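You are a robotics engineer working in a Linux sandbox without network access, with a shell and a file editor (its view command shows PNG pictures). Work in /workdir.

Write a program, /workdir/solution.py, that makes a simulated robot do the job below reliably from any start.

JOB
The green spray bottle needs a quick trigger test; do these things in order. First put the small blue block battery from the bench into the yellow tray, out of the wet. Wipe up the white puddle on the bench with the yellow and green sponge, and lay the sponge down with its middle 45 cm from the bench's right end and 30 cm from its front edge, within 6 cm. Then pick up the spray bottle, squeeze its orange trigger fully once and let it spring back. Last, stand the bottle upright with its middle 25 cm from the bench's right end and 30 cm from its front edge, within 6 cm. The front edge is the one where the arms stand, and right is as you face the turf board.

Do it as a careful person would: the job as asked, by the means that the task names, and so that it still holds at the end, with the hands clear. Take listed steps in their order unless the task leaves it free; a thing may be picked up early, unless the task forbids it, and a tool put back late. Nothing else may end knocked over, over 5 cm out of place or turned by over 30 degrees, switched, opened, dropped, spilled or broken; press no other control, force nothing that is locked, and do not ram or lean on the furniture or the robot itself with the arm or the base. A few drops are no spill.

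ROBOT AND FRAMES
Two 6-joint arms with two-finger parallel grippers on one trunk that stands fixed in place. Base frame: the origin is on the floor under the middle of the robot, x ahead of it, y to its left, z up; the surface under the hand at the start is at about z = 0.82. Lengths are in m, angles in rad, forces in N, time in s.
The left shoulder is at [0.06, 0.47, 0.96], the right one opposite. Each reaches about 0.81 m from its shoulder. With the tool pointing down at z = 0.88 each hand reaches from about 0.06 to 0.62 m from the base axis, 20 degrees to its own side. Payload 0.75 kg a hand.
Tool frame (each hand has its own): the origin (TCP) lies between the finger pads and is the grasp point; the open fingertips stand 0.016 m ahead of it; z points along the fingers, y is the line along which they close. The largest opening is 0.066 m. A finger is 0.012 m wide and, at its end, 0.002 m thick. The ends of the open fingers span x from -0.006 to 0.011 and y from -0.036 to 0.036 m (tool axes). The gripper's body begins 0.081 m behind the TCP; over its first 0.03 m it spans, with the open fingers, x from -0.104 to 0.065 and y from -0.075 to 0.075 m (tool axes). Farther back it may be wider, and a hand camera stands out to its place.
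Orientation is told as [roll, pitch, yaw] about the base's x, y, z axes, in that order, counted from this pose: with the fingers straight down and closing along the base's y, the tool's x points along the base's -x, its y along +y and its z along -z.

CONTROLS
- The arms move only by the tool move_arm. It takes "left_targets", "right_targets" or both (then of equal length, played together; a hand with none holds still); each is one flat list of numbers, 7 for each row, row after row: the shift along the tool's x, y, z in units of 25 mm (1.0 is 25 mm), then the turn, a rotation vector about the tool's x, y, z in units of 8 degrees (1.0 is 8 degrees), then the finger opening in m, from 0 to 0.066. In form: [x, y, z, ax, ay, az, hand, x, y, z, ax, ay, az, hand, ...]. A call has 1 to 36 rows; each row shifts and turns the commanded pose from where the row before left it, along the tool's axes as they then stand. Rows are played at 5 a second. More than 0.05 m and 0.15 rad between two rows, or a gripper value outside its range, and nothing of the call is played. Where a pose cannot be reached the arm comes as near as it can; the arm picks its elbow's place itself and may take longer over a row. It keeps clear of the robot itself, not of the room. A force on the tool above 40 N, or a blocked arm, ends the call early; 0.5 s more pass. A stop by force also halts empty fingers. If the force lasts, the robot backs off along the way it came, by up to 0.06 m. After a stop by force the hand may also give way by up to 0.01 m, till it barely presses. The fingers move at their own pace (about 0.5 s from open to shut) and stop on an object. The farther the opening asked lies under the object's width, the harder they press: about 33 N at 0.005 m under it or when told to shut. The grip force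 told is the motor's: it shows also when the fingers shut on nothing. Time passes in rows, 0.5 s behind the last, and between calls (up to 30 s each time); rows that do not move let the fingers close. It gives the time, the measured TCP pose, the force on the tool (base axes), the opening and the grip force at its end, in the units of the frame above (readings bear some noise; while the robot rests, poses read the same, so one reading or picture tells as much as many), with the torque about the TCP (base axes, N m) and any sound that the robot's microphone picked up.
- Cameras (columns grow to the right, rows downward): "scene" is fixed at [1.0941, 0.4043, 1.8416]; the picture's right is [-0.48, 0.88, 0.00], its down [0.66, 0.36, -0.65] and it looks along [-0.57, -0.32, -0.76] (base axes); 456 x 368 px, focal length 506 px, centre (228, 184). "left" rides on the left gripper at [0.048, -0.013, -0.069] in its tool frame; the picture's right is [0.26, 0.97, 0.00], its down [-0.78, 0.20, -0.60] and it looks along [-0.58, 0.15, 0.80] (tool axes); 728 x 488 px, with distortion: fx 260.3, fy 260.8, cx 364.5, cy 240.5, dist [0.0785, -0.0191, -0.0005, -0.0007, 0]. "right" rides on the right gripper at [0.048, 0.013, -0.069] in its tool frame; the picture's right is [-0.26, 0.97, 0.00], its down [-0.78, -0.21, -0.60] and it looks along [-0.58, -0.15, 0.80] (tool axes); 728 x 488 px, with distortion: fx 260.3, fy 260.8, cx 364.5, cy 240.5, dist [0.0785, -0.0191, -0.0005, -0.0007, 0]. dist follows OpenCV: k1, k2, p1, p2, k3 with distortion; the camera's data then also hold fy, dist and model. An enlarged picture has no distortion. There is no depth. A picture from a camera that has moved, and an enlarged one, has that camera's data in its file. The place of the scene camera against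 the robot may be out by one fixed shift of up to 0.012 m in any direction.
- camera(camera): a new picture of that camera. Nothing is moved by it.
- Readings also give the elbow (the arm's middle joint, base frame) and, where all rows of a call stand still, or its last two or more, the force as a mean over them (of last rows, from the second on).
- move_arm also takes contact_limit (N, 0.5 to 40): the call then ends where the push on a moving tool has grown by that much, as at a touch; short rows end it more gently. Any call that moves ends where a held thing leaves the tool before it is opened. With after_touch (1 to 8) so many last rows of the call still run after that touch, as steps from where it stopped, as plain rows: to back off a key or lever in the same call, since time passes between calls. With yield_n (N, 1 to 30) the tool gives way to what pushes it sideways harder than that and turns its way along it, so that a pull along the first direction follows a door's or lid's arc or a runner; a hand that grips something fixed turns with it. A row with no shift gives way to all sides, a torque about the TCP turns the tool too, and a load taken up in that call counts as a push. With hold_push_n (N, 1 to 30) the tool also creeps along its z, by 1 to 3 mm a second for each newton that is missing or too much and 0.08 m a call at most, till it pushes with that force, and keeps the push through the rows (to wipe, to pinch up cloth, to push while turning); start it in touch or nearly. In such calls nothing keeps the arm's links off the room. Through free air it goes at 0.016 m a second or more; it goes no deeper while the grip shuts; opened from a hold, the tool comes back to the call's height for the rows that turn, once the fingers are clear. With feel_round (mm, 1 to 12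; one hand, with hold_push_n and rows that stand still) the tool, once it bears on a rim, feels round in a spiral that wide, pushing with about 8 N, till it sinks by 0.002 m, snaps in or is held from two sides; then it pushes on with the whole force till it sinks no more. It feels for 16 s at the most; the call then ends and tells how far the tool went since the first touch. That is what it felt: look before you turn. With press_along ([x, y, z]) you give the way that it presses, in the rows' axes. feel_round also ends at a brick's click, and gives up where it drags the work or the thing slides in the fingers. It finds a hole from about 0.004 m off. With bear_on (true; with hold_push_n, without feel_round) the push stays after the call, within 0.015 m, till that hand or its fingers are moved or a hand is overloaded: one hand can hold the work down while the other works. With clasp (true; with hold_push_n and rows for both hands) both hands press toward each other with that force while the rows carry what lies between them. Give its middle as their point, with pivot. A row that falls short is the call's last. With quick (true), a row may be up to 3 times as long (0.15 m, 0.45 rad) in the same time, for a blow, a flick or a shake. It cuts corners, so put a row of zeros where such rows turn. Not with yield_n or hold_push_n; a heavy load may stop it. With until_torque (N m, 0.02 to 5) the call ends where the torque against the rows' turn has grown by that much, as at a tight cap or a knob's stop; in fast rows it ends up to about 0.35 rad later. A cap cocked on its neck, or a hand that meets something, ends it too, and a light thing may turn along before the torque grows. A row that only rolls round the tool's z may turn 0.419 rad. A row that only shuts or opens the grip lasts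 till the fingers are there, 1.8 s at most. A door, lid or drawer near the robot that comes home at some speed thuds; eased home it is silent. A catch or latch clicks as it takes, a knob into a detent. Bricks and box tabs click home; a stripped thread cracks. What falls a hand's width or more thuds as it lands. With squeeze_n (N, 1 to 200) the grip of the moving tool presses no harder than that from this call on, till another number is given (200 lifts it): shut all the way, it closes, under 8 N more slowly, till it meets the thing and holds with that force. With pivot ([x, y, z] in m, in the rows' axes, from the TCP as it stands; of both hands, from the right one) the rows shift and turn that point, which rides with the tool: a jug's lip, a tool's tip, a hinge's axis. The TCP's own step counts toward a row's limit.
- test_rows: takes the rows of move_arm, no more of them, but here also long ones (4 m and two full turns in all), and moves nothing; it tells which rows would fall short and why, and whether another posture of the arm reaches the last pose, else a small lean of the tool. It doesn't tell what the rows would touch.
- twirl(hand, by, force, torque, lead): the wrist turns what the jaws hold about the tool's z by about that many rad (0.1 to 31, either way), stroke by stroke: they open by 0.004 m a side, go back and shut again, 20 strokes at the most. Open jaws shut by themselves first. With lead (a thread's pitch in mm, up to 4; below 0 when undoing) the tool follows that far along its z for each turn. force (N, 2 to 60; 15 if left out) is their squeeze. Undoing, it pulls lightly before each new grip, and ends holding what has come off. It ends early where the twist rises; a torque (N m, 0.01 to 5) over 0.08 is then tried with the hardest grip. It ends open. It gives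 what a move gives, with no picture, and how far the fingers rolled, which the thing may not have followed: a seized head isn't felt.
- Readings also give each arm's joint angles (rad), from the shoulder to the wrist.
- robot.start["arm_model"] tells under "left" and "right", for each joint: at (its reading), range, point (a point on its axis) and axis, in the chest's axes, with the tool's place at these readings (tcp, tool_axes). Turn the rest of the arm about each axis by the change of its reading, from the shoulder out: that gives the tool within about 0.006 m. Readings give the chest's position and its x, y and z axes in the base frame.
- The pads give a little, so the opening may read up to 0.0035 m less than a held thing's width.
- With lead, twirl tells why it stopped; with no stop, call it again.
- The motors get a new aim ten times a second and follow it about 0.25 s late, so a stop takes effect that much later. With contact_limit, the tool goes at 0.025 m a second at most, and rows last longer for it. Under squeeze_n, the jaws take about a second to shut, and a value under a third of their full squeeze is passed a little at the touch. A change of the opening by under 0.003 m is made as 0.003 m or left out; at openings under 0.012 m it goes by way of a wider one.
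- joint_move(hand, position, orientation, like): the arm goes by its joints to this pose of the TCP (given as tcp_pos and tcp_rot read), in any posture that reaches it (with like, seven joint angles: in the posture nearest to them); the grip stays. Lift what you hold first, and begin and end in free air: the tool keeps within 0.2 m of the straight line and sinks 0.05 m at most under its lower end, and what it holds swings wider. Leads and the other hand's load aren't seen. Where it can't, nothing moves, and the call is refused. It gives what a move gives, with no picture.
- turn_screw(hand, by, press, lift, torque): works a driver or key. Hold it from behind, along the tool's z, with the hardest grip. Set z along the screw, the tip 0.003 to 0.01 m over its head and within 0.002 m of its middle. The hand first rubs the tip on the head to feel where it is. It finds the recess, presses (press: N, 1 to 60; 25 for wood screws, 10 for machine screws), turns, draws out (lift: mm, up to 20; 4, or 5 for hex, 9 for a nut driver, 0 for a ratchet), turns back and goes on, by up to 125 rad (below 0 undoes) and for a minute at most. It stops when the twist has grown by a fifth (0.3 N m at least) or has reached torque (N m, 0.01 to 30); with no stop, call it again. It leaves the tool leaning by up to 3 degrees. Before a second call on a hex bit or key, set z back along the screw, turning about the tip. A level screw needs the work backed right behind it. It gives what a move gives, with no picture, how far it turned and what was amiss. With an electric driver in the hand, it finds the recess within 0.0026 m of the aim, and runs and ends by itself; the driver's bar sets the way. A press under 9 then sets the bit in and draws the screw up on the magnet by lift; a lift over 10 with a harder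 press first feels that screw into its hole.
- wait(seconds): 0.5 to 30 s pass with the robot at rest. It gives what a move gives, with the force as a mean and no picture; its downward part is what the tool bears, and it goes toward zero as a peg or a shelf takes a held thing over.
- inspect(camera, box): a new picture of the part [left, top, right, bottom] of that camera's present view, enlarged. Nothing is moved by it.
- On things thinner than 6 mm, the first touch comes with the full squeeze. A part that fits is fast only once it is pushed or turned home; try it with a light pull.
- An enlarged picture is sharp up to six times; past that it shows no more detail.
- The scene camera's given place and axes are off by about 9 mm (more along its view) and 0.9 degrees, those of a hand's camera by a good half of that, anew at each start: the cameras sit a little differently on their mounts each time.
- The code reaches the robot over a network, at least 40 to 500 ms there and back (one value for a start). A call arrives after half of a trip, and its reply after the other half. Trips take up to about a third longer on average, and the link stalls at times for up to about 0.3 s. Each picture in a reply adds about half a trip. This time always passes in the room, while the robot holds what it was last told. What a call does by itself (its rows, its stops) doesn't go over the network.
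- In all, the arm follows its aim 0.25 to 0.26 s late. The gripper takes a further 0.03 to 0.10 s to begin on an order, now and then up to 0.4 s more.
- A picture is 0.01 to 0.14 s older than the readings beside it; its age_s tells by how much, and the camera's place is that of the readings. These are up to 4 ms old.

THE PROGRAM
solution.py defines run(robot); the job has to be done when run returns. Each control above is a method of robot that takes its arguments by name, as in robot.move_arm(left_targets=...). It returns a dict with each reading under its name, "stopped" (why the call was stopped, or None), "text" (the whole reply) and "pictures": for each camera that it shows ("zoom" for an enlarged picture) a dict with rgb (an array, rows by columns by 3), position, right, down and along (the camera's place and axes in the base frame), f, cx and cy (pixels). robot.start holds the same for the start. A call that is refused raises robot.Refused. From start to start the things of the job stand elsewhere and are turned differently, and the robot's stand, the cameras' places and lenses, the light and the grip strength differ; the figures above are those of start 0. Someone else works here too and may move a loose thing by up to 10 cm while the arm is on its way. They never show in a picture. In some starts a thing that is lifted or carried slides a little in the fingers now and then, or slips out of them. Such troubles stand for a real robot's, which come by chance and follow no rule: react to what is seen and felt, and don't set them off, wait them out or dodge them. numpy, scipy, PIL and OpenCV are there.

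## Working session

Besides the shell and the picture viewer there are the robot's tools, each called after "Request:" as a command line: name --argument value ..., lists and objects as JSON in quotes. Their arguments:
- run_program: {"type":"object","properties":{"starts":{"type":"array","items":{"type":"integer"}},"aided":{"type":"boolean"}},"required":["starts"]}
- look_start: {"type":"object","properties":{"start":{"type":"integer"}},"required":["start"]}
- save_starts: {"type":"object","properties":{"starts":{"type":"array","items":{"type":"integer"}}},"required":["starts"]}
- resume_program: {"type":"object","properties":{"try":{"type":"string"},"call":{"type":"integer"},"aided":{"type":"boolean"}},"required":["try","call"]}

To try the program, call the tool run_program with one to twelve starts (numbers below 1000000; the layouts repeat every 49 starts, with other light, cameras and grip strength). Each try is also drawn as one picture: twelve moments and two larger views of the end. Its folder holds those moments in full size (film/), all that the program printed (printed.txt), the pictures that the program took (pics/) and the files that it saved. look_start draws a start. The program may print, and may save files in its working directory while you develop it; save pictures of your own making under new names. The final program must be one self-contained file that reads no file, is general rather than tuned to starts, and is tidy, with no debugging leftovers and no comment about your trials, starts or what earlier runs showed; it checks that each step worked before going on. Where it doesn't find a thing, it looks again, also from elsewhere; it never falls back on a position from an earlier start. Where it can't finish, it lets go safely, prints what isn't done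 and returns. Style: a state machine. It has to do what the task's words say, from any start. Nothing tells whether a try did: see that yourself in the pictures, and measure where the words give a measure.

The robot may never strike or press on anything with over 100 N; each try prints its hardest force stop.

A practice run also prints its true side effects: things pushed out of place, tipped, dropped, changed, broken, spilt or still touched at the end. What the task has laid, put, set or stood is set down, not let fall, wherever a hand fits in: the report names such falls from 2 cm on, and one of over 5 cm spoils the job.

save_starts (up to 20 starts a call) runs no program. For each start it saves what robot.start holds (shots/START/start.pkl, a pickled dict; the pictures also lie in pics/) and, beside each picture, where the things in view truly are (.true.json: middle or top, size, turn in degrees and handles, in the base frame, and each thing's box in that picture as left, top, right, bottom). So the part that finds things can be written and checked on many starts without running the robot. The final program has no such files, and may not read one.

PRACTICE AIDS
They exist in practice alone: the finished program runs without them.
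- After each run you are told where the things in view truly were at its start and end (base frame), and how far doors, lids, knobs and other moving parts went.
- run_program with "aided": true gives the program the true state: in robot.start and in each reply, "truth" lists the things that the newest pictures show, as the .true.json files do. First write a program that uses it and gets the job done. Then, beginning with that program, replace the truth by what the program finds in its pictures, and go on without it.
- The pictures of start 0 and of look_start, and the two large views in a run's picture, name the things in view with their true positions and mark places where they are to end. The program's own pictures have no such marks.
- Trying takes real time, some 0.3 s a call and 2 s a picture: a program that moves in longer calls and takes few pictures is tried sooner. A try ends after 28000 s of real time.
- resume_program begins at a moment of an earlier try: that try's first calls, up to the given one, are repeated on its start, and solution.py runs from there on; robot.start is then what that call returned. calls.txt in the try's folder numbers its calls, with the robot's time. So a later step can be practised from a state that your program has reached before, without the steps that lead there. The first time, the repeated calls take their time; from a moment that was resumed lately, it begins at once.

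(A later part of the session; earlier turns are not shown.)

View /workdir/v/z.png

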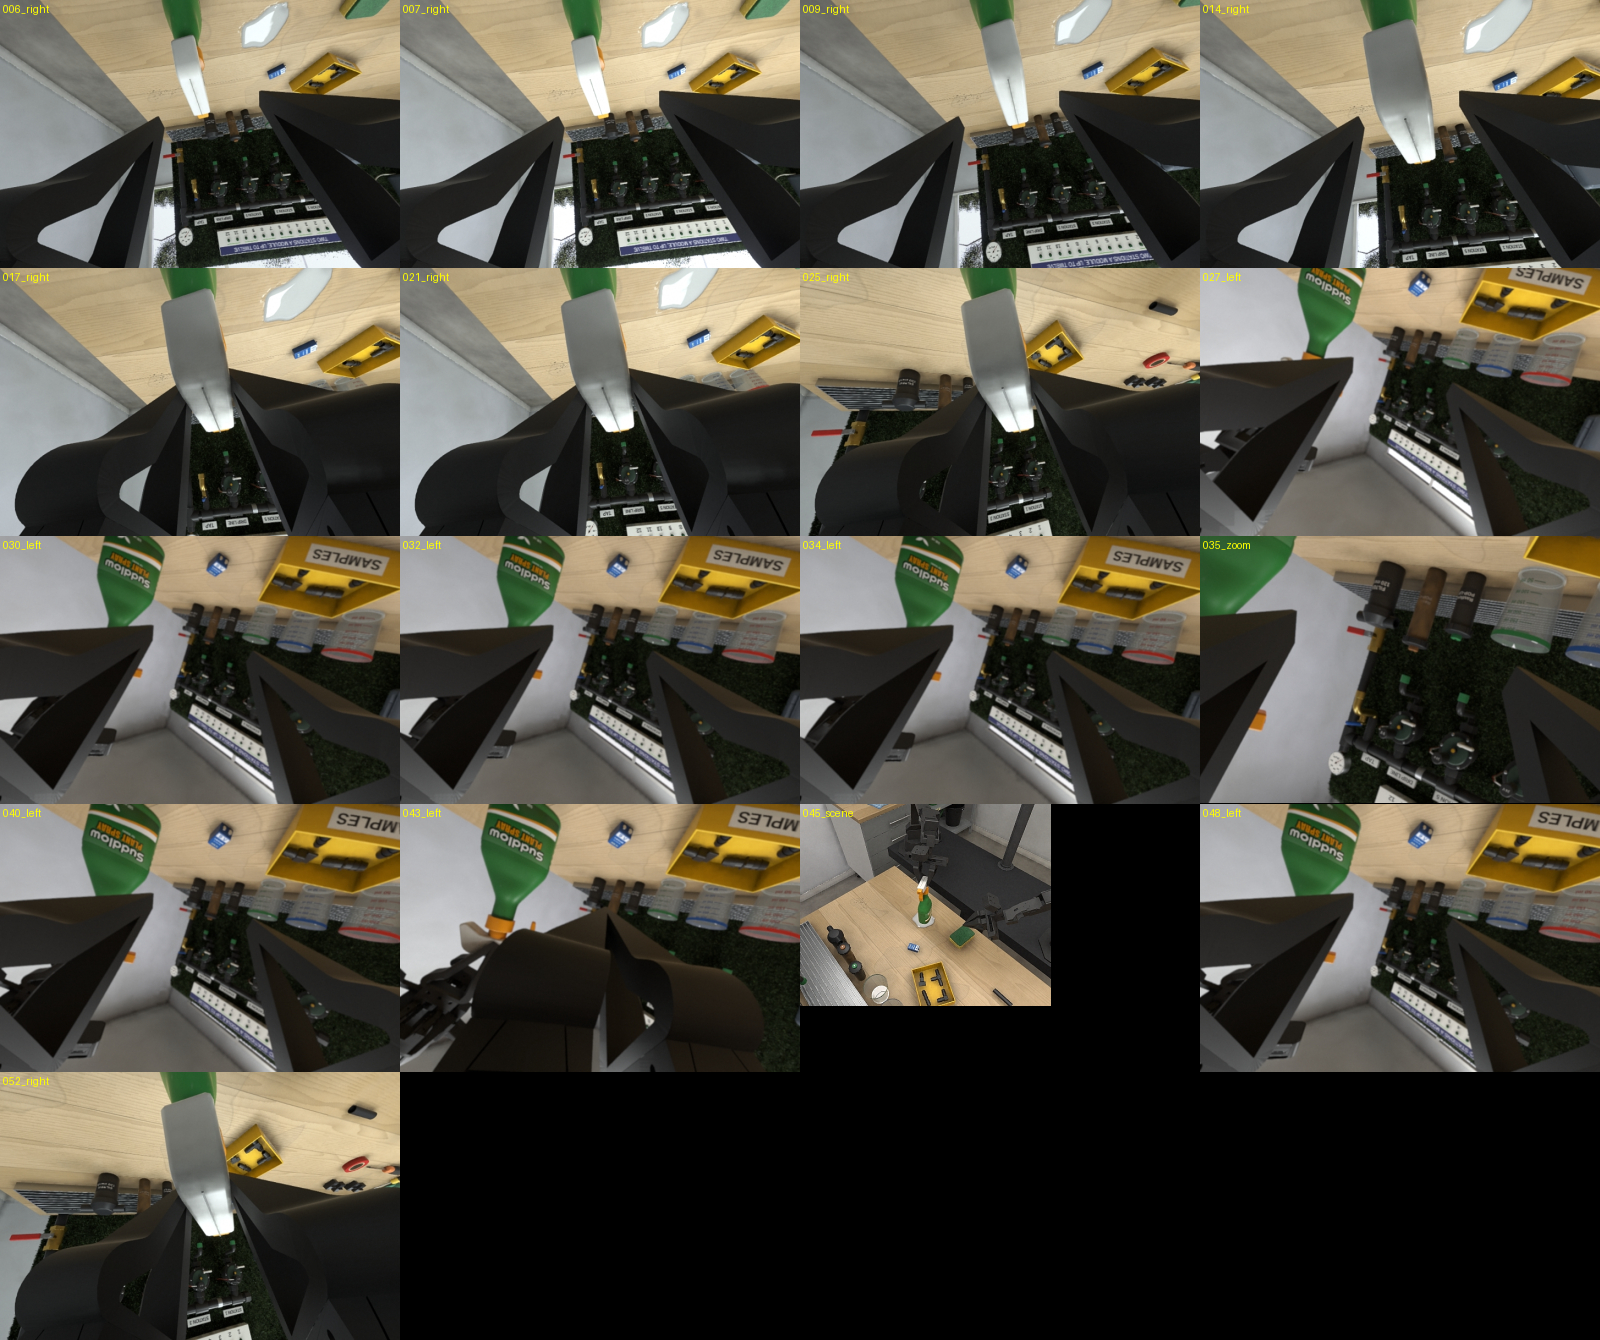

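```bash
cd /workdir; ls; ls src runs; wc -l src/*.py body.py harness.py dev.py; cat src/10_geometry.py src/20_shapes.py
```

```text
body.py
build.sh
dev.py
harness.py
lib0.py
m2.py
mont.py
pics
pics.py
runs
shots
sol.py
solution.py
src
start0
t1.py
t2.py
t3.py
t4.py
t5.py
t6.py
t7.py
t8.py
tab.py
v
runs:
004_start32
004_start41
005_start41
006_start11
006_start4
007_start11
007_start4
008_start4

src:
10_geometry.py
20_shapes.py
30_vision.py
40_arm.py
  102 src/10_geometry.py
   32 src/20_shapes.py
  259 src/30_vision.py
  162 src/40_arm.py
   60 body.py
   24 harness.py
   41 dev.py
  680 total
import cv2
import numpy as np
from scipy.spatial.transform import Rotation

BENCH_Z = 0.82
UP = np.array([0.0, 0.0, 1.0])
TOOL_DOWN = np.diag([-1.0, 1.0, -1.0])
OPEN = 0.066


# ---------------------------------------------------------------- geometry

def turn(vector):
    """Rotation matrix of a rotation vector."""
    return cv2.Rodrigues(np.asarray(vector, float).reshape(3, 1))[0]


def turn_z(angle):
    return turn([0.0, 0.0, angle])


def turn_vector(matrix):
    return Rotation.from_matrix(matrix).as_rotvec()


def wrap(angle, period=2 * np.pi):
    return (angle + period / 2) % period - period / 2


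def cross(a, b):
    return np.array([a[1] * b[2] - a[2] * b[1], a[2] * b[0] - a[0] * b[2], a[0] * b[1] - a[1] * b[0]])


def heading(angle):
    return np.array([np.cos(angle), np.sin(angle), 0.0])


def tool_axes(azimuth, lean):
    """Fingers down, their tips swung out toward azimuth by lean; the jaws close across."""
    return turn_z(azimuth) @ turn([0.0, -lean, 0.0]) @ TOOL_DOWN


class Pose:
    """A place p and axes R."""

    def __init__(self, p, R):
        self.p, self.R = np.array(p, float), np.array(R, float)

    @staticmethod
    def on_bench(x, y, yaw):
        return Pose([x, y, BENCH_Z], turn_z(yaw))

    def __mul__(self, other):
        return Pose(self.p + self.R @ other.p, self.R @ other.R)

    def __call__(self, points):
        return np.asarray(points) @ self.R.T + self.p

    def inverse(self):
        return Pose(-self.R.T @ self.p, self.R.T)

    def shifted(self, shift):
        return Pose(self.p + shift, self.R)

    def backed(self, distance):
        """This pose drawn back along its own z."""
        return self.shifted(-distance * self.R[:, 2])

    def toward(self, other, share):
        return Pose(self.p + share * (other.p - self.p),
                    self.R @ turn(share * turn_vector(self.R.T @ other.R)))

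    def angle_to(self, other):
        return float(np.linalg.norm(turn_vector(self.R.T @ other.R)))

    @property
    def yaw(self):
        return float(np.arctan2(self.R[1, 0], self.R[0, 0]))


def box(x, y, z):
    return np.array([[a, b, c] for a in x for b in y for c in z], float)


def rounded(length, width, radius, heights, steps=5):
    """Corners of a rectangle with round corners at each of the heights."""
    angles = np.linspace(0, np.pi / 2, steps)
    quarter = [(length / 2 - radius * (1 - np.cos(a)), width / 2 - radius * (1 - np.sin(a))) for a in angles]
    return np.array([[sx * x, sy * y, z] for x, y in quarter for sx in (1, -1) for sy in (1, -1) for z in heights])


def oval(length, width, heights, power=2.0, steps=20):
    angles = np.linspace(0, 2 * np.pi, steps, endpoint=False)
    c, s = np.cos(angles), np.sin(angles)
    x = length / 2 * np.sign(c) * np.abs(c) ** (2 / power)
    y = width / 2 * np.sign(s) * np.abs(s) ** (2 / power)
    return np.array([[a, b, z] for a, b in zip(x, y) for z in heights])


def slab(profile, width):
    """An (x, z) outline drawn out along y."""
    return np.array([[x, y, z] for x, z in profile for y in (-width / 2, width / 2)])


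# ---------------------------------------------------------------- shapes
# A shape is a list of convex parts (colour, corners). Its origin is on the bench under its middle.

BATTERY = [('print', box((-0.023, 0.023), (-0.013, 0.013), (0.0, 0.017)))]
TRAY = [('yellow', box((-0.075, 0.075), (-0.06, 0.06), (0.0, 0.04)))]
SPONGE = [('yellow', rounded(0.09, 0.06, 0.008, (0.0, 0.025))),
          ('green', rounded(0.09, 0.06, 0.008, (0.026, 0.0315)))]
# The bottle's x runs from its neck toward the nozzle.
BOTTLE = [('green', np.vstack([oval(0.080, 0.052, (0.003, 0.075), 2.6), oval(0.074, 0.049, (0.095,), 2.4),
                               oval(0.028, 0.028, (0.142,))])),
          ('green', oval(0.027, 0.027, (0.14, 0.163))),
          ('orange', oval(0.033, 0.033, (0.163, 0.181))),
          ('orange', oval(0.021, 0.021, (0.181, 0.193))),
          ('orange', slab([(0.043, 0.202), (0.033, 0.200), (0.040, 0.177), (0.047, 0.177)], 0.011)),
          ('orange', slab([(0.047, 0.177), (0.040, 0.177), (0.039, 0.152), (0.044, 0.152)], 0.011)),
          ('white', slab([(0.044, 0.225), (-0.023, 0.223), (-0.031, 0.217), (-0.035, 0.205), (-0.018, 0.192),
                          (0.012, 0.194), (0.044, 0.203)], 0.022)),
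          ('white', slab([(-0.035, 0.205), (-0.041, 0.185), (-0.036, 0.180), (-0.018, 0.192)], 0.022)),
          ('orange', box((0.045, 0.059), (-0.007, 0.007), (0.207, 0.221)))]

# A finger, in the tool's frame, with its pad at y = 0.
BLADE = np.vstack([box((-0.0025, 0.0074), (0.0001, 0.0019), (0.0176,)), box((-0.0211, 0.0217), (0.0052,), (-0.035,)),
                   box((-0.02, 0.0181), (0.0249,), (-0.035,))])
FINGER_ROOT = np.vstack([BLADE[4:], box((-0.028, 0.028), (0.006, 0.027), (-0.046, -0.058)),
                         box((-0.02, 0.02), (0.008, 0.027), (-0.078,))])


def fingers(opening, parts=(BLADE, FINGER_ROOT)):
    """The two fingers as a shape in the tool's frame."""
    return [('dark', (part + [0, opening / 2, 0]) * [1, side, 1]) for side in (1, -1) for part in parts]
```

```bash
cd /workdir; cat src/30_vision.py
```

```text
# ---------------------------------------------------------------- pictures

WOOD_RGB = np.array([205.0, 178.0, 140.0], np.float32)


def ramp(value, zero, one):
    return np.clip((value - zero) / (one - zero), 0.0, 1.0)


class View:
    """One picture without distortion, as maps that tell how well each pixel fits each colour."""

    def __init__(self, picture, wood=None):
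        rgb = np.ascontiguousarray(picture['rgb'])
        self.height, self.width = rgb.shape[:2]
        self.focal = np.array([picture['f'], picture.get('fy', picture['f'])], float)
        self.centre = np.array([picture['cx'], picture['cy']], float) - 0.5
        self.seen = np.ones(rgb.shape[:2], np.uint8)
        if picture.get('dist') is not None:
            K = np.array([[self.focal[0], 0, self.centre[0]], [0, self.focal[1], self.centre[1]], [0, 0, 1]])
            maps = cv2.initUndistortRectifyMap(K, np.array(picture['dist'], float), None, K,
                                               (self.width, self.height), cv2.CV_32FC1)
            rgb = cv2.remap(rgb, *maps, cv2.INTER_LINEAR, borderMode=cv2.BORDER_REPLICATE)
            self.seen = cv2.remap(self.seen, *maps, cv2.INTER_NEAREST)
        axes = np.column_stack([picture['right'], picture['down'], picture['along']])
        self.camera = Pose(picture['position'], Rotation.from_matrix(axes).as_matrix())
        self.rgb = cv2.GaussianBlur(rgb.astype(np.float32), (0, 0), 0.7)
        self.wood = self._wood_colour(wood)
        self.colour = self._colour_maps()

    def _wood_colour(self, known):
        """The bench's colour in this picture, which sets the white balance."""
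        sample = self.rgb[::4, ::4].reshape(-1, 3)
        r, g, b = sample.T
        if known is None:
            like = (r > 80) & (g > 0.75 * r) & (g < 1.03 * r) & (b > 0.62 * g) & (b < 0.93 * g) & (r < 252)
        else:
            tint = np.log((sample + 1) / known)
            like = (np.ptp(tint, axis=1) < 0.1) & (np.abs(tint[:, 1]) < 0.6) & (r < 252)
        if like.mean() < 0.04:
            return WOOD_RGB if known is None else known
        return np.median(sample[like], axis=0)

    def _colour_maps(self):
        balanced = self.rgb * (WOOD_RGB / self.wood)
        r, g, b = cv2.split(balanced + 8)
        red, blue, light = np.log(r / g), np.log(b / g), balanced.max(axis=2) / WOOD_RGB[0]
        glare = ramp(self.rgb.min(axis=2), 235, 250)
        lit = ramp(light, 0.08, 0.16)
        warm = ramp(blue, -0.36, -0.56) * ramp(red, -0.15, 0.0) * lit
        grey = np.maximum(ramp(blue, -0.17, -0.08) * ramp(red, -0.22, -0.1), glare)
        dark = ramp(light, 0.55, 0.25)
        return {'green': ramp(red, -0.03, -0.3) * ramp(blue, -0.03, -0.15) * lit,
                'yellow': warm,
                'orange': warm * ramp(red + 0.1 * blue, 0.0, 0.12),
                'white': grey * ramp(light, 0.35, 0.6),
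                'blue': ramp(blue, 0.06, 0.2) * ramp(red, -0.05, -0.2) * lit,
                'print': np.maximum(ramp(blue, -0.17, -0.06), glare),
                'dark': dark,
                'wood': (1 - ramp(np.abs(blue + 0.24), 0.07, 0.13)) * (1 - ramp(np.abs(red - 0.14), 0.06, 0.12))
                * ramp(light, 0.3, 0.45)}

    def pixels(self, points):
        """Where points given in the camera's frame show."""
        return points[..., :2] / np.maximum(points[..., 2:], 0.004) * self.focal + self.centre

    def project(self, points):
        return self.pixels(self.camera.inverse()(points))

    def on_level(self, pixels, z):
        """The points at height z that show at these pixels."""
        flat = (np.asarray(pixels, float) - self.centre) / self.focal
        rays = np.concatenate([flat, np.ones_like(flat[..., :1])], axis=-1) @ self.camera.R.T
        return self.camera.p + rays * ((z - self.camera.p[2]) / np.minimum(rays[..., 2:], -0.02))

    def outlines(self, shape, relative):
        """(colour, corners, pixels) of each part's outline, the farthest part first."""
        found = []
        for colour, corners in shape:
            points = relative(corners)
            if points[:, 2].max() > 0.01:
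                pixels = np.clip(self.pixels(points), -8000, 8000)
                hull = cv2.convexHull(pixels.astype(np.float32), returnPoints=False)[:, 0]
                found.append((-np.linalg.norm(points.mean(axis=0)), colour, corners[hull], pixels[hull]))
        return [part[1:] for part in sorted(found, key=lambda part: part[0])]

    def cover(self, shape, relative, grow=0):
        """Mask of the pixels that a shape covers."""
        mask = np.zeros((self.height, self.width), np.uint8)
        for _, _, pixels in self.outlines(shape, relative):
            fill(mask, pixels, 1)
        return cv2.dilate(mask, np.ones((2 * grow + 1,) * 2, np.uint8)) if grow else mask

    def hide(self, shape, relative, grow):
        self.seen = self.seen & (1 - self.cover(shape, relative, grow))


def fill(image, pixels, value):
    cv2.fillConvexPoly(image, np.round(pixels * 8).astype(np.int32), value, shift=3)


def sample(image, pixels, nearest=False):
    grid = np.ascontiguousarray(np.atleast_3d(pixels).reshape(len(pixels), -1, 2), np.float32)
    values = cv2.remap(image, grid, None, cv2.INTER_NEAREST if nearest else cv2.INTER_LINEAR)
    return values.reshape(pixels.shape[:-1] + image.shape[2:])


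def outline_points(view, shape, relative):
    """Points along the edges at which a shape's colour ends: (colour, points, pixels, outward normals)."""
    parts = view.outlines(shape, relative)
    number = {colour: k + 1 for k, colour in enumerate(dict.fromkeys(colour for colour, _ in shape))}
    labels = np.zeros((view.height, view.width), np.uint8)
    for colour, _, pixels in parts:
        fill(labels, pixels, number[colour])
    for colour, corners, pixels in parts:
        sides = np.roll(pixels, -1, axis=0) - pixels
        lengths = np.linalg.norm(sides, axis=1) + 1e-9
        ends = np.cumsum(lengths)
        along = np.arange(1.0, ends[-1], max(3.0, ends[-1] / 400))
        if not len(along):
            continue
        side = np.searchsorted(ends, along)
        share = 1 - (ends[side] - along) / lengths[side]
        points = corners[side] + share[:, None] * (np.roll(corners, -1, axis=0) - corners)[side]
        normals = sides[side][:, ::-1] * [1, -1] / lengths[side, None]
        at = view.pixels(relative(points))
        keep = ((sample(labels, at - 1.5 * normals, True) == number[colour])
                & (sample(labels, at + 2.5 * normals, True) != number[colour])
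                & (sample(view.seen, at + 3 * normals, True) > 0) & (sample(view.seen, at - 3 * normals, True) > 0))
        if keep.any():
            yield colour, points[keep], at[keep], normals[keep]


def match_edges(view, shape, relative, reach):
    """Seeks each outline point's edge in the picture within reach pixels: points, normals, targets, found."""
    steps = np.arange(-reach - 3, reach + 4)
    matches = []
    for colour, points, at, normals in outline_points(view, shape, relative):
        line = at[:, None] + steps[None, :, None] * normals[:, None]
        profile, seen = sample(view.colour[colour], line), sample(view.seen, line, True)
        n = len(steps) - 6
        drop = sum(profile[:, k:k + n] - profile[:, 6 - k:6 - k + n] for k in range(3)) / 3
        drop = drop * seen[:, :n] * seen[:, 6:]
        best = np.argmax(drop * (1 - 0.3 * np.abs(steps[3:-3]) / reach), axis=1)
        rough = at + steps[3:-3][best, None] * normals
        across = sample(view.rgb, rough[:, None] + np.arange(-3, 4)[None, :, None] * normals[:, None])
        contrast = (across[:, 0] - across[:, -1])[:, None]
        falls = np.maximum(-(np.diff(across, axis=1) * contrast).sum(axis=2), 0) ** 2 + 1e-9
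        offset = falls @ np.arange(-2.5, 3) / falls.sum(axis=1)
        matches.append((points, normals, rough + offset[:, None] * normals, drop[np.arange(len(best)), best] > 0.3))
    if not matches:
        return np.zeros((0, 3)), np.zeros((0, 2)), np.zeros((0, 2)), np.zeros(0, bool)
    return tuple(np.concatenate(column) for column in zip(*matches))


def fit_edges(sights, spread, reaches):
    """Fits numbers, expected within spread of zero, so that outlines lie on the pictures' edges.

    Each sight is (view, shape, which, place): place() makes the shape's pose in that camera's frame
    from the numbers with the indices in which.
    """
    spread = np.array(spread, float)
    values = np.zeros(len(spread))
    for reach in reaches:
        all_slopes, all_misses = [np.zeros((0, len(values)))], [np.zeros(0)]
        for view, shape, which, place in sights:
            own = values[which]
            points, normals, targets, found = match_edges(view, shape, place(own), reach)
            points, normals, targets = points[found], normals[found], targets[found]
            misses = [((view.pixels(place(own + nudge)(points)) - targets) * normals).sum(axis=1)
                      for nudge in np.vstack([0 * own, 1e-5 * np.eye(len(own))])]
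            slopes = np.zeros((len(points), len(values)))
            slopes[:, which] = (np.array(misses[1:]) - misses[0]).T / 1e-5
            all_slopes.append(slopes)
            all_misses.append(misses[0])
        slopes, miss = np.vstack(all_slopes), np.concatenate(all_misses)
        step = np.zeros(len(values))
        for width in (0.6 * reach, 0.4 * reach, 0.25 * reach, 0.25 * reach):
            weights = 0.3 / (1 + ((miss + slopes @ step) / max(width, 1.0)) ** 2) ** 2 / max(1.0, reach / 4) ** 2
            normal = slopes.T @ (slopes * weights[:, None]) + np.diag(spread ** -2)
            step = -np.linalg.solve(normal, slopes.T @ (weights * miss) + values / spread ** 2)
        values = values + step
    return values


def fit_one(view, shape, place, spread, reaches):
    return fit_edges([(view, shape, np.arange(len(spread)), place)], spread, reaches)


def edge_support(view, shape, relative):
    """The share of a shape's visible outline that lies on edges of the picture, and the points that do."""
    points, normals, targets, found = match_edges(view, shape, relative, 4)
    good = found & (np.abs(((view.pixels(relative(points)) - targets) * normals).sum(axis=1)) < 2.5)
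    return float(good.sum() / max(len(good), 1)), int(good.sum())


def overlap(view, shape, relative):
    """How well the picture has a shape's colours where the shape would show, and how much of it is in view."""
    parts = view.outlines(shape, relative)
    labels = np.zeros((view.height, view.width), np.uint8)
    for k, (_, _, pixels) in enumerate(parts):
        fill(labels, pixels, k + 1)
    shown = labels * view.seen
    if shown.sum() == 0:
        return 0.0, 0.0
    area = max(np.count_nonzero(labels), max(cv2.contourArea(pixels.astype(np.float32)) for _, _, pixels in parts))
    agree = sum(view.colour[colour][shown == k + 1].sum() for k, (colour, _, _) in enumerate(parts))
    return float(agree / np.count_nonzero(shown)), float(np.count_nonzero(shown) / area)


def slide(view, shape, poses, anchor, radius):
    """Slides each pose's outline over the picture, by up to radius at the anchor point.

    Gives (score, pose, the pixel to which the anchor went) for each, the best first.
    """
    relative = view.camera.inverse()
    depth = relative(anchor)[2]
    placed = [view.outlines(shape, relative * pose) for pose in poses]
    if depth < 0.03 or not all(placed):
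        return []
    middle = view.project(anchor)
    pixels = np.vstack([part[2] for parts in placed for part in parts])
    low, high = np.maximum(pixels.min(axis=0), middle - 400), np.minimum(pixels.max(axis=0), middle + 400)
    scale = min(1.0, 80 / (high - low).max())
    margin = int(min(radius / depth, 1.0) * view.focal[0] * scale) + 1
    size = np.ceil((high - low) * scale).astype(int) + 1
    crop = np.array([[scale, 0, margin - low[0] * scale], [0, scale, margin - low[1] * scale]])
    votes = {colour: cv2.warpAffine((2 * view.colour[colour] - 1) * view.seen * (3 if colour == 'orange' else 1),
                                    crop, tuple(size + 2 * margin))
             for colour in dict(shape)}
    found = []
    for pose, parts in zip(poses, placed):
        labels = np.zeros(size[::-1], np.uint8)
        for colour, _, outline in parts:
            fill(labels, (outline - low) * scale, list(votes).index(colour) + 1)
        score = sum(cv2.matchTemplate(vote, (labels == k + 1).astype(np.float32), cv2.TM_CCORR)
                    for k, vote in enumerate(votes.values()))
        _, best, _, at = cv2.minMaxLoc(score)
        if best > 0:
            found.append((best, pose, middle + (np.array(at) - margin) / scale))
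    return sorted(found, key=lambda item: -item[0])


def search_bench(view, shape, spot, radius, yaws):
    """The two poses on the bench near a spot at which a shape best covers its colours."""
    level = BENCH_Z + 0.7 * max(corners[:, 2].max() for _, corners in shape)
    chosen = []
    for _, pose, pixel in slide(view, shape, [Pose.on_bench(spot[0], spot[1], yaw) for yaw in yaws],
                                np.array([spot[0], spot[1], level]), radius):
        if len(chosen) < 2 and all(abs(wrap(pose.yaw - other.yaw)) > 0.6 for other in chosen):
            chosen.append(Pose.on_bench(*view.on_level(pixel, level)[:2], pose.yaw))
    return chosen


def nudged(pose, values):
    """A pose shifted by the first three values and turned about its place by the last three."""
    return Pose(pose.p + values[:3], turn(values[3:6]) @ pose.R)
```

```bash
cd /workdir; cat src/40_arm.py; cat body.py; cat harness.py; cat dev.py; cat build.sh
```

```text
# ---------------------------------------------------------------- arms

class Linkage:
    """The reach of one arm: where its elbow and wrist lie for a pose of the tool."""

    def __init__(self, model, chest):
        points = chest(model['point'])
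        self.shoulder = points[1]
        self.upper = np.linalg.norm(points[3] - points[1])
        self.fore = np.linalg.norm(points[5] - points[3])
        self.hand = np.linalg.norm(chest(model['tcp']) - points[5])
        self.range = np.array(model['range'])

    def bearing(self, point):
        return float(np.arctan2(point[1] - self.shoulder[1], point[0] - self.shoulder[0]))

    def solve(self, pose):
        """Elbow, wrist, the stretch of the arm (1 is straight) and the wrist's twist, bend and roll."""
        y, z = pose.R[:, 1], pose.R[:, 2]
        wrist = pose.p - self.hand * z
        span = wrist - self.shoulder
        length = np.linalg.norm(span)
        out = heading(self.bearing(wrist))
        cosine = (self.upper ** 2 + length ** 2 - self.fore ** 2) / (2 * self.upper * length)
        rise = np.arctan2(span[2], span @ out) + np.arccos(np.clip(cosine, -1, 1))
        elbow = self.shoulder + self.upper * (np.cos(rise) * out + np.sin(rise) * UP)
        forearm = (wrist - elbow) / np.linalg.norm(wrist - elbow)
        side = np.array([-out[1], out[0], 0.0])
        below = cross(side, forearm)
        sign = 1.0 if z @ below >= 0 else -1.0
        bend = sign * np.arccos(np.clip(z @ forearm, -1, 1))
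        twist = np.arctan2(sign * (z @ side), sign * (z @ below))
        hinge = np.cos(twist) * side - np.sin(twist) * below
        roll = np.arctan2(cross(hinge, y) @ z, hinge @ y)
        return elbow, wrist, length / (self.upper + self.fore), twist, bend, roll

    def slack(self, pose):
        """How far the pose lies within reach, roughly in metres; below zero it is out of reach."""
        _, wrist, stretch, _, bend, roll = self.solve(pose)
        return min((0.985 - stretch) * (self.upper + self.fore),
                   np.linalg.norm((wrist - self.shoulder)[:2]) - 0.12,
                   0.2 * (self.range[5, 1] - 0.04 - bend), 0.2 * (bend - self.range[5, 0] - 0.04),
                   0.2 * (self.range[6, 1] - 0.06 - abs(roll)))

    def between(self, start, end):
        """The way from one pose to another as a function of 0..1; the wrist turns the way its range allows."""
        def azimuth(pose):
            return np.arctan2(-pose.R[0, 1], pose.R[1, 1])

        swing = wrap(azimuth(end) - azimuth(start))
        rolled = self.solve(end)[5] - self.solve(start)[5]
        if abs(rolled + swing - wrap(self.bearing(end.p) - self.bearing(start.p))) > np.pi:
            swing -= np.sign(swing) * 2 * np.pi
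        rest = turn_vector((turn_z(swing) @ start.R).T @ end.R)
        angle = abs(swing) + np.linalg.norm(rest)
        return (lambda share: Pose(start.p + share * (end.p - start.p),
                                   turn_z(share * swing) @ start.R @ turn(share * rest))), angle


class Hand:
    """One hand: what it was told, what it reads, and by how much it truly lies off its readings."""

    def __init__(self, robot, side):
        self.robot, self.side = robot, side
        chest = Pose(robot.start['chest position'], np.array(robot.start['chest axes']).T)
        self.linkage = Linkage(robot.start['arm_model'][side], chest)
        self.reply = robot.start
        self.aim = self.read
        self.opening = OPEN
        self.mount = self.read.inverse() * View(robot.start['pictures'][side]).camera
        self.tilt = np.zeros(3)
        self.offset = np.zeros(3)
        self.wood = None

    @property
    def read(self):
        rot = Rotation.from_euler('xyz', self.reply[self.side + '_tcp_rot']).as_matrix()
        return Pose(self.reply[self.side + '_tcp_pos'], rot @ TOOL_DOWN)

    @property
    def width(self):
        return float(self.reply[self.side + '_grip_width'])

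    @property
    def pose(self):
        """The best guess at the tool's true pose."""
        read = self.read
        return Pose(read.p + self.offset, turn(self.tilt) @ read.R)

    def as_read(self, pose):
        return Pose(pose.p - self.offset, turn(-self.tilt) @ pose.R)

    def play(self, aims, **options):
        """Plays one row for each aim; tells why the arm stopped early, if it did."""
        for first in range(0, len(aims), 36):
            rows = []
            for aim in aims[first:first + 36]:
                step = self.aim.inverse() * aim
                rows += [*(step.p / 0.025), *(turn_vector(step.R) / np.radians(8)), self.opening]
                self.aim = aim
            self.reply = self.robot.move_arm(**{self.side + '_targets': [float(x) for x in rows]}, **options)
            if self.reply['stopped']:
                self.aim = self.read
                return self.reply['stopped']
        return None

    def steps(self, start, end, pace):
        way, angle = self.linkage.between(start, end)
        count = max(1, int(np.ceil(max(np.linalg.norm(end.p - start.p) / pace, angle / min(0.13, 8 * pace)))))
        return [way((k + 1) / count) for k in range(count)]

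    def move(self, *poses, pace=0.035, **options):
        """Goes through the poses; pace is the length of a row."""
        aims = [self.aim]
        for pose in poses:
            aims += self.steps(aims[-1], self.as_read(pose), pace)
        return self.play(aims[1:], **options)

    def grip(self, opening, **options):
        self.opening = float(np.clip(opening, 0.0, OPEN))
        return self.play([self.aim] * 2, **options)

    def settle(self, pose, tolerance=0.0015, tries=4, pace=0.012):
        """Goes to a pose, aiming off by as much as the soft joints trail behind."""
        wanted = self.as_read(pose)
        for _ in range(tries):
            read = self.read
            trail = np.clip(self.aim.p - read.p, -0.02, 0.02)
            twist = np.clip(turn_vector(self.aim.R @ read.R.T), -0.04, 0.04)
            stopped = self.play(self.steps(self.aim, Pose(wanted.p + trail, turn(twist) @ wanted.R), pace))
            if stopped or np.linalg.norm(self.read.p - wanted.p) < tolerance:
                return stopped
        return None

    def picture(self):
        return self.robot.camera(camera=self.side)['pictures'][self.side]

    def look(self):
        """A new view from this hand's camera, with the fingers masked out."""
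        view = View(self.picture(), self.wood)
        self.wood = view.wood
        view.camera = self.pose * self.mount
        view.hide(fingers(self.width), self.mount.inverse(), 3)
        return view

    def find_mount(self):
        """Sees from the fingers' outlines where the camera truly sits on the hand."""
        view, given = View(self.picture(), self.wood), self.mount
        view.hide(fingers(self.width, [FINGER_ROOT]), given.inverse(), 30)
        blades = fingers(self.width, [BLADE])

        def place(values):
            return nudged(given, values).inverse()

        values = fit_one(view, blades, place, [0.005] * 3 + [0.005] * 3, (35, 25, 16, 10, 6, 4, 4))
        share, count = edge_support(view, blades, place(values))
        if share > 0.7 and count > 100:
            self.mount = nudged(given, values)
            return True
        return False

def P(x,y,z,az,lean): return Pose([x,y,z],tool_axes(np.radians(az),np.radians(lean)))
def locate(H,shape,guess,radius,yaws,tilt=0.03):
    v=H.look(); best=None; tool=H.pose
    for pose in search_bench(v,shape,guess.p,radius,yaws):
        def parts(x): return nudged(tool,np.array([0,0,x[3],x[4],x[5],0])),Pose.on_bench(pose.p[0]+x[0],pose.p[1]+x[1],pose.yaw+x[2])
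        def place(x):
            t,o=parts(x); return (t*H.mount).inverse()*o
        x=fit_one(v,shape,place,[.02,.02,.3,.005,tilt,tilt],(20,14,10,6,4,4))
        sc=edge_support(v,shape,place(x))
        if best is None or sc[1]>best[0][1]: best=(sc,x,parts(x)[1])
    sc,x,o=best; H.offset[2]+=x[3]; H.tilt=turn_vector(turn([x[4],x[5],0])@turn(H.tilt))
    note('locate',sc,o.p,np.degrees(o.yaw),'dz',H.offset[2],'tilt',np.degrees(H.tilt))
    return o
def held(H,guess,radius):
    v=H.look(); anchor=guess([0,0,.17])
    f=slide(v,BOTTLE,[guess],anchor,radius)
    d=v.camera.inverse()(anchor)[2]; pt=v.camera(np.r_[(f[0][2]-v.centre)/v.focal,1]*d)
    at=Pose(pt,guess.R); off=Pose([0,0,-.17],np.eye(3))
    place=lambda x: v.camera.inverse()*nudged(at,x)*off
    x=fit_one(v,BOTTLE,place,[.01]*3+[.06]*3,(20,14,10,6,4,4))
    o=nudged(at,x)*off
    note('held',edge_support(v,BOTTLE,place(x)),'moved',(o([0,0,.17])-anchor)*1000,np.degrees(turn_vector(o.R@guess.R.T)),'in tool',H.pose.inverse()(o([0.0145,0,.16]))*1000)
    import pickle; pickle.dump((place(x).p,place(x).R),open(f'rel{len(_LOG)-1}.pkl','wb'))
    return o
def run(robot):
    L=Hand(robot,'left'); R=Hand(robot,'right')
    T={t['name']:t for t in robot.start['truth']}; t=T['small spray bottle']
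    yaw=np.radians(t['yaw']+180); c=np.array(t['centre'])-.0095*heading(yaw); B=Pose.on_bench(c[0],c[1],yaw)
    R.move(R.read.shifted([0,0,max(0,1.12-R.read.p[2])]))
    L.move(L.read.shifted([0,0,.03]),P(.3,.4,1.0,-20,0)); note(L.find_mount(),L.mount.p)
    G=Pose([0,0,.207],tool_axes(0,np.radians(30))).backed(.008)
    R.move((B*G).backed(.09)); note(R.find_mount(),R.mount.p)
    B=locate(R,BOTTLE,B,.04,yaw+np.radians([-15,0,15]),.05)
    R.settle((B*G).backed(.05),tries=1)
    B=locate(R,BOTTLE,B,.02,[B.yaw])
    R.settle((B*G),tries=3); note('err',(R.pose.p-(B*G).p)*1000)
    B=locate(R,BOTTLE,B,.02,[B.yaw])
    R.grip(0.0); R.grip(0.0); R.picture()
    G=B.inverse()*R.pose
    R.settle((B*G).shifted([0,0,.045]),tries=2,tolerance=.004); R.picture()
    S=Pose([.39,-.04,.865],turn_z(np.radians(28)))
    R.settle(S*G,tries=2,tolerance=.004,pace=.02); R.picture()
    B=R.pose*G.inverse()
    PIN=Pose([.0155,0,.1625],tool_axes(-np.pi/2,np.pi/2)).backed(.004)
    w=(B*PIN).backed(.12)
    L.move(Pose(w.p+[0,0,0],w.R)); note('joints',L.reply['left_joint angles'])
    B=held(L,B,.04)
    for back in (.07,.045,.028):
        L.settle((B*PIN).backed(back),tries=1); note('err',L.pose.R.T@(L.pose.p-(B*PIN).backed(back).p)*1000)
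        B=held(L,B,.01)
    robot.inspect(camera='left',box=[200,100,528,320])
    L.settle((B*PIN).backed(.028),tries=2); note('err',L.pose.R.T@(L.pose.p-(B*PIN).backed(.028).p)*1000)
    L.settle((B*PIN),tries=1,pace=.006); note('err',L.pose.R.T@(L.pose.p-(B*PIN).p)*1000)
    B=held(L,B,.01)
    L.grip(0.0); L.grip(0.0); L.picture(); robot.camera(camera='scene')
    L.grip(OPEN); L.grip(OPEN); B=held(L,B,.01)
    L.settle(L.pose.backed(.05),tries=1); L.move(L.pose.backed(.08))
    R.picture()
    R.settle(R.pose.shifted([0,0,-.045]),tries=1,pace=.006); R.grip(OPEN); R.move(R.pose.backed(.06))

# ======== development harness
import pickle as _pk, time as _tm
_LOG=[]
def note(*a): open('log.txt','a').write(' '.join(str(np.round(x,4)) if isinstance(x,(np.ndarray,float)) else str(x) for x in a)+'\n')
class _Rec:
    def __init__(s,r): s._r=r; s.start=r.start; s.Refused=r.Refused; s._keep('start',{},r.start)
    def _keep(s,name,kw,rep):
        rep=dict(rep); rep['pictures']={k:{**p,'rgb':cv2.imencode('.png',np.ascontiguousarray(p['rgb']))[1]} for k,p in rep.get('pictures',{}).items()}
        _LOG.append((name,kw,rep))
    def __getattr__(s,name):
        def call(**kw):
            rep=getattr(s._r,name)(**kw); s._keep(name,kw,rep)
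            if name!='camera' and name!='inspect':
                h='left' if 'left_targets' in kw or kw.get('hand')=='left' else 'right'
                extra=[l for l in rep['text'].split('\n') if not l.startswith(('left_','right_','time','chest')) and 'joints allow' not in l]
                note(f'  #{len(_LOG)-1}',rep['time'],h[0],len(kw.get(h+'_targets',[]))//7,{k:v for k,v in kw.items() if 'targets' not in k} or '',rep[h+'_tcp_pos'],'F',rep[h+'_ft_force'],'w',rep[h+'_grip_width'],rep[h+'_gripper_force'],extra or '')
            else: note(f'  #{len(_LOG)-1}',name,kw)
            return rep
        return call
_run=run
def run(robot):
    try: _run(_Rec(robot))
    finally: _pk.dump(_LOG,open('rec.pkl','wb')); note('cpu',_tm.process_time())
import pickle, json, os, sys, time, numpy as np, cv2
import sol
from sol import *
from mont import mont
from tab import truth, ids
np.set_printoptions(precision=4,suppress=True,linewidth=170)
def start(i): return pickle.load(open(f'shots/{i}/start.pkl','rb'))
def tcp(r,h): return Pose(r[h+'_tcp_pos'],Rotation.from_euler('xyz',r[h+'_tcp_rot']).as_matrix()@TOOL_DOWN)
def draw(im,view,shape,rel,col=(255,0,255),k=1):
    for _,_,at,_ in outline_points(view,shape,rel):
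        for u,v in at:
            x,y=int(round((u+.5)*k-.5)),int(round((v+.5)*k-.5))
            if 0<=y<im.shape[0] and 0<=x<im.shape[1]: im[y:y+(1 if k<2 else 2),x:x+(1 if k<2 else 2)]=col
def img(view,k=1,gamma=1):
    im=(255*(np.clip(view.rgb,0,255)/255)**gamma).astype('u1')
    return cv2.resize(im,None,fx=k,fy=k,interpolation=cv2.INTER_CUBIC) if k!=1 else im
def true_poses(T):
    P={}
    for n,k in (('block battery','battery'),('samples tray','tray'),('sponge','sponge'),('small spray bottle','bottle')):
        if n not in T: continue
        t=T[n]; x,y=t['centre'][:2]
        if k=='sponge':
            c=np.array(t['corners'])[:,:2]; e=[c[1]-c[0]+c[2]-c[3],c[2]-c[1]+c[3]-c[0]]; e=max(e,key=np.linalg.norm); yaw=np.arctan2(e[1],e[0])
        else: yaw=np.radians(t['yaw']+{'battery':90,'tray':0,'bottle':180}[k])
        if k=='bottle': x,y=np.array([x,y])-0.0095*heading(yaw)[:2]
        P[k]=Pose.on_bench(x,y,yaw)
    return P
SH={'battery':BATTERY,'tray':TRAY,'sponge':SPONGE,'bottle':BOTTLE}
def calib(v,tool,opening=OPEN):
    m=tool.inverse()*v.camera
    pl=lambda x: Pose(m.p+x[:3],turn(x[3:])@m.R).inverse()
    sh=fingers(opening)[::2]
    x,sc,n=fit_edges(v,sh,pl,[.005]*3+[.006]*3,(30,20,12,6,4,4))
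    return pl(x).inverse(),sc
def true_tool(v,tool,mount,P,opening=OPEN,x0=None):
    """arm error from the true things"""
    v.hide(fingers(opening),mount.inverse(),3)
    shape=[(c,P[k](pts)) for k in P for c,pts in SH[k]]
    pl=lambda x:(Pose(tool.p+x[:3],turn(x[3:])@tool.R)*mount).inverse()
    x,sc,n=fit_edges(v,shape,pl,[.008]*3+[.06]*3,(35,30,25,20,12,8,6,4,4),x0)
    return x,sc,n,shape,pl(x)
#!/bin/sh
cd /workdir; cat src/*.py > sol.py
```

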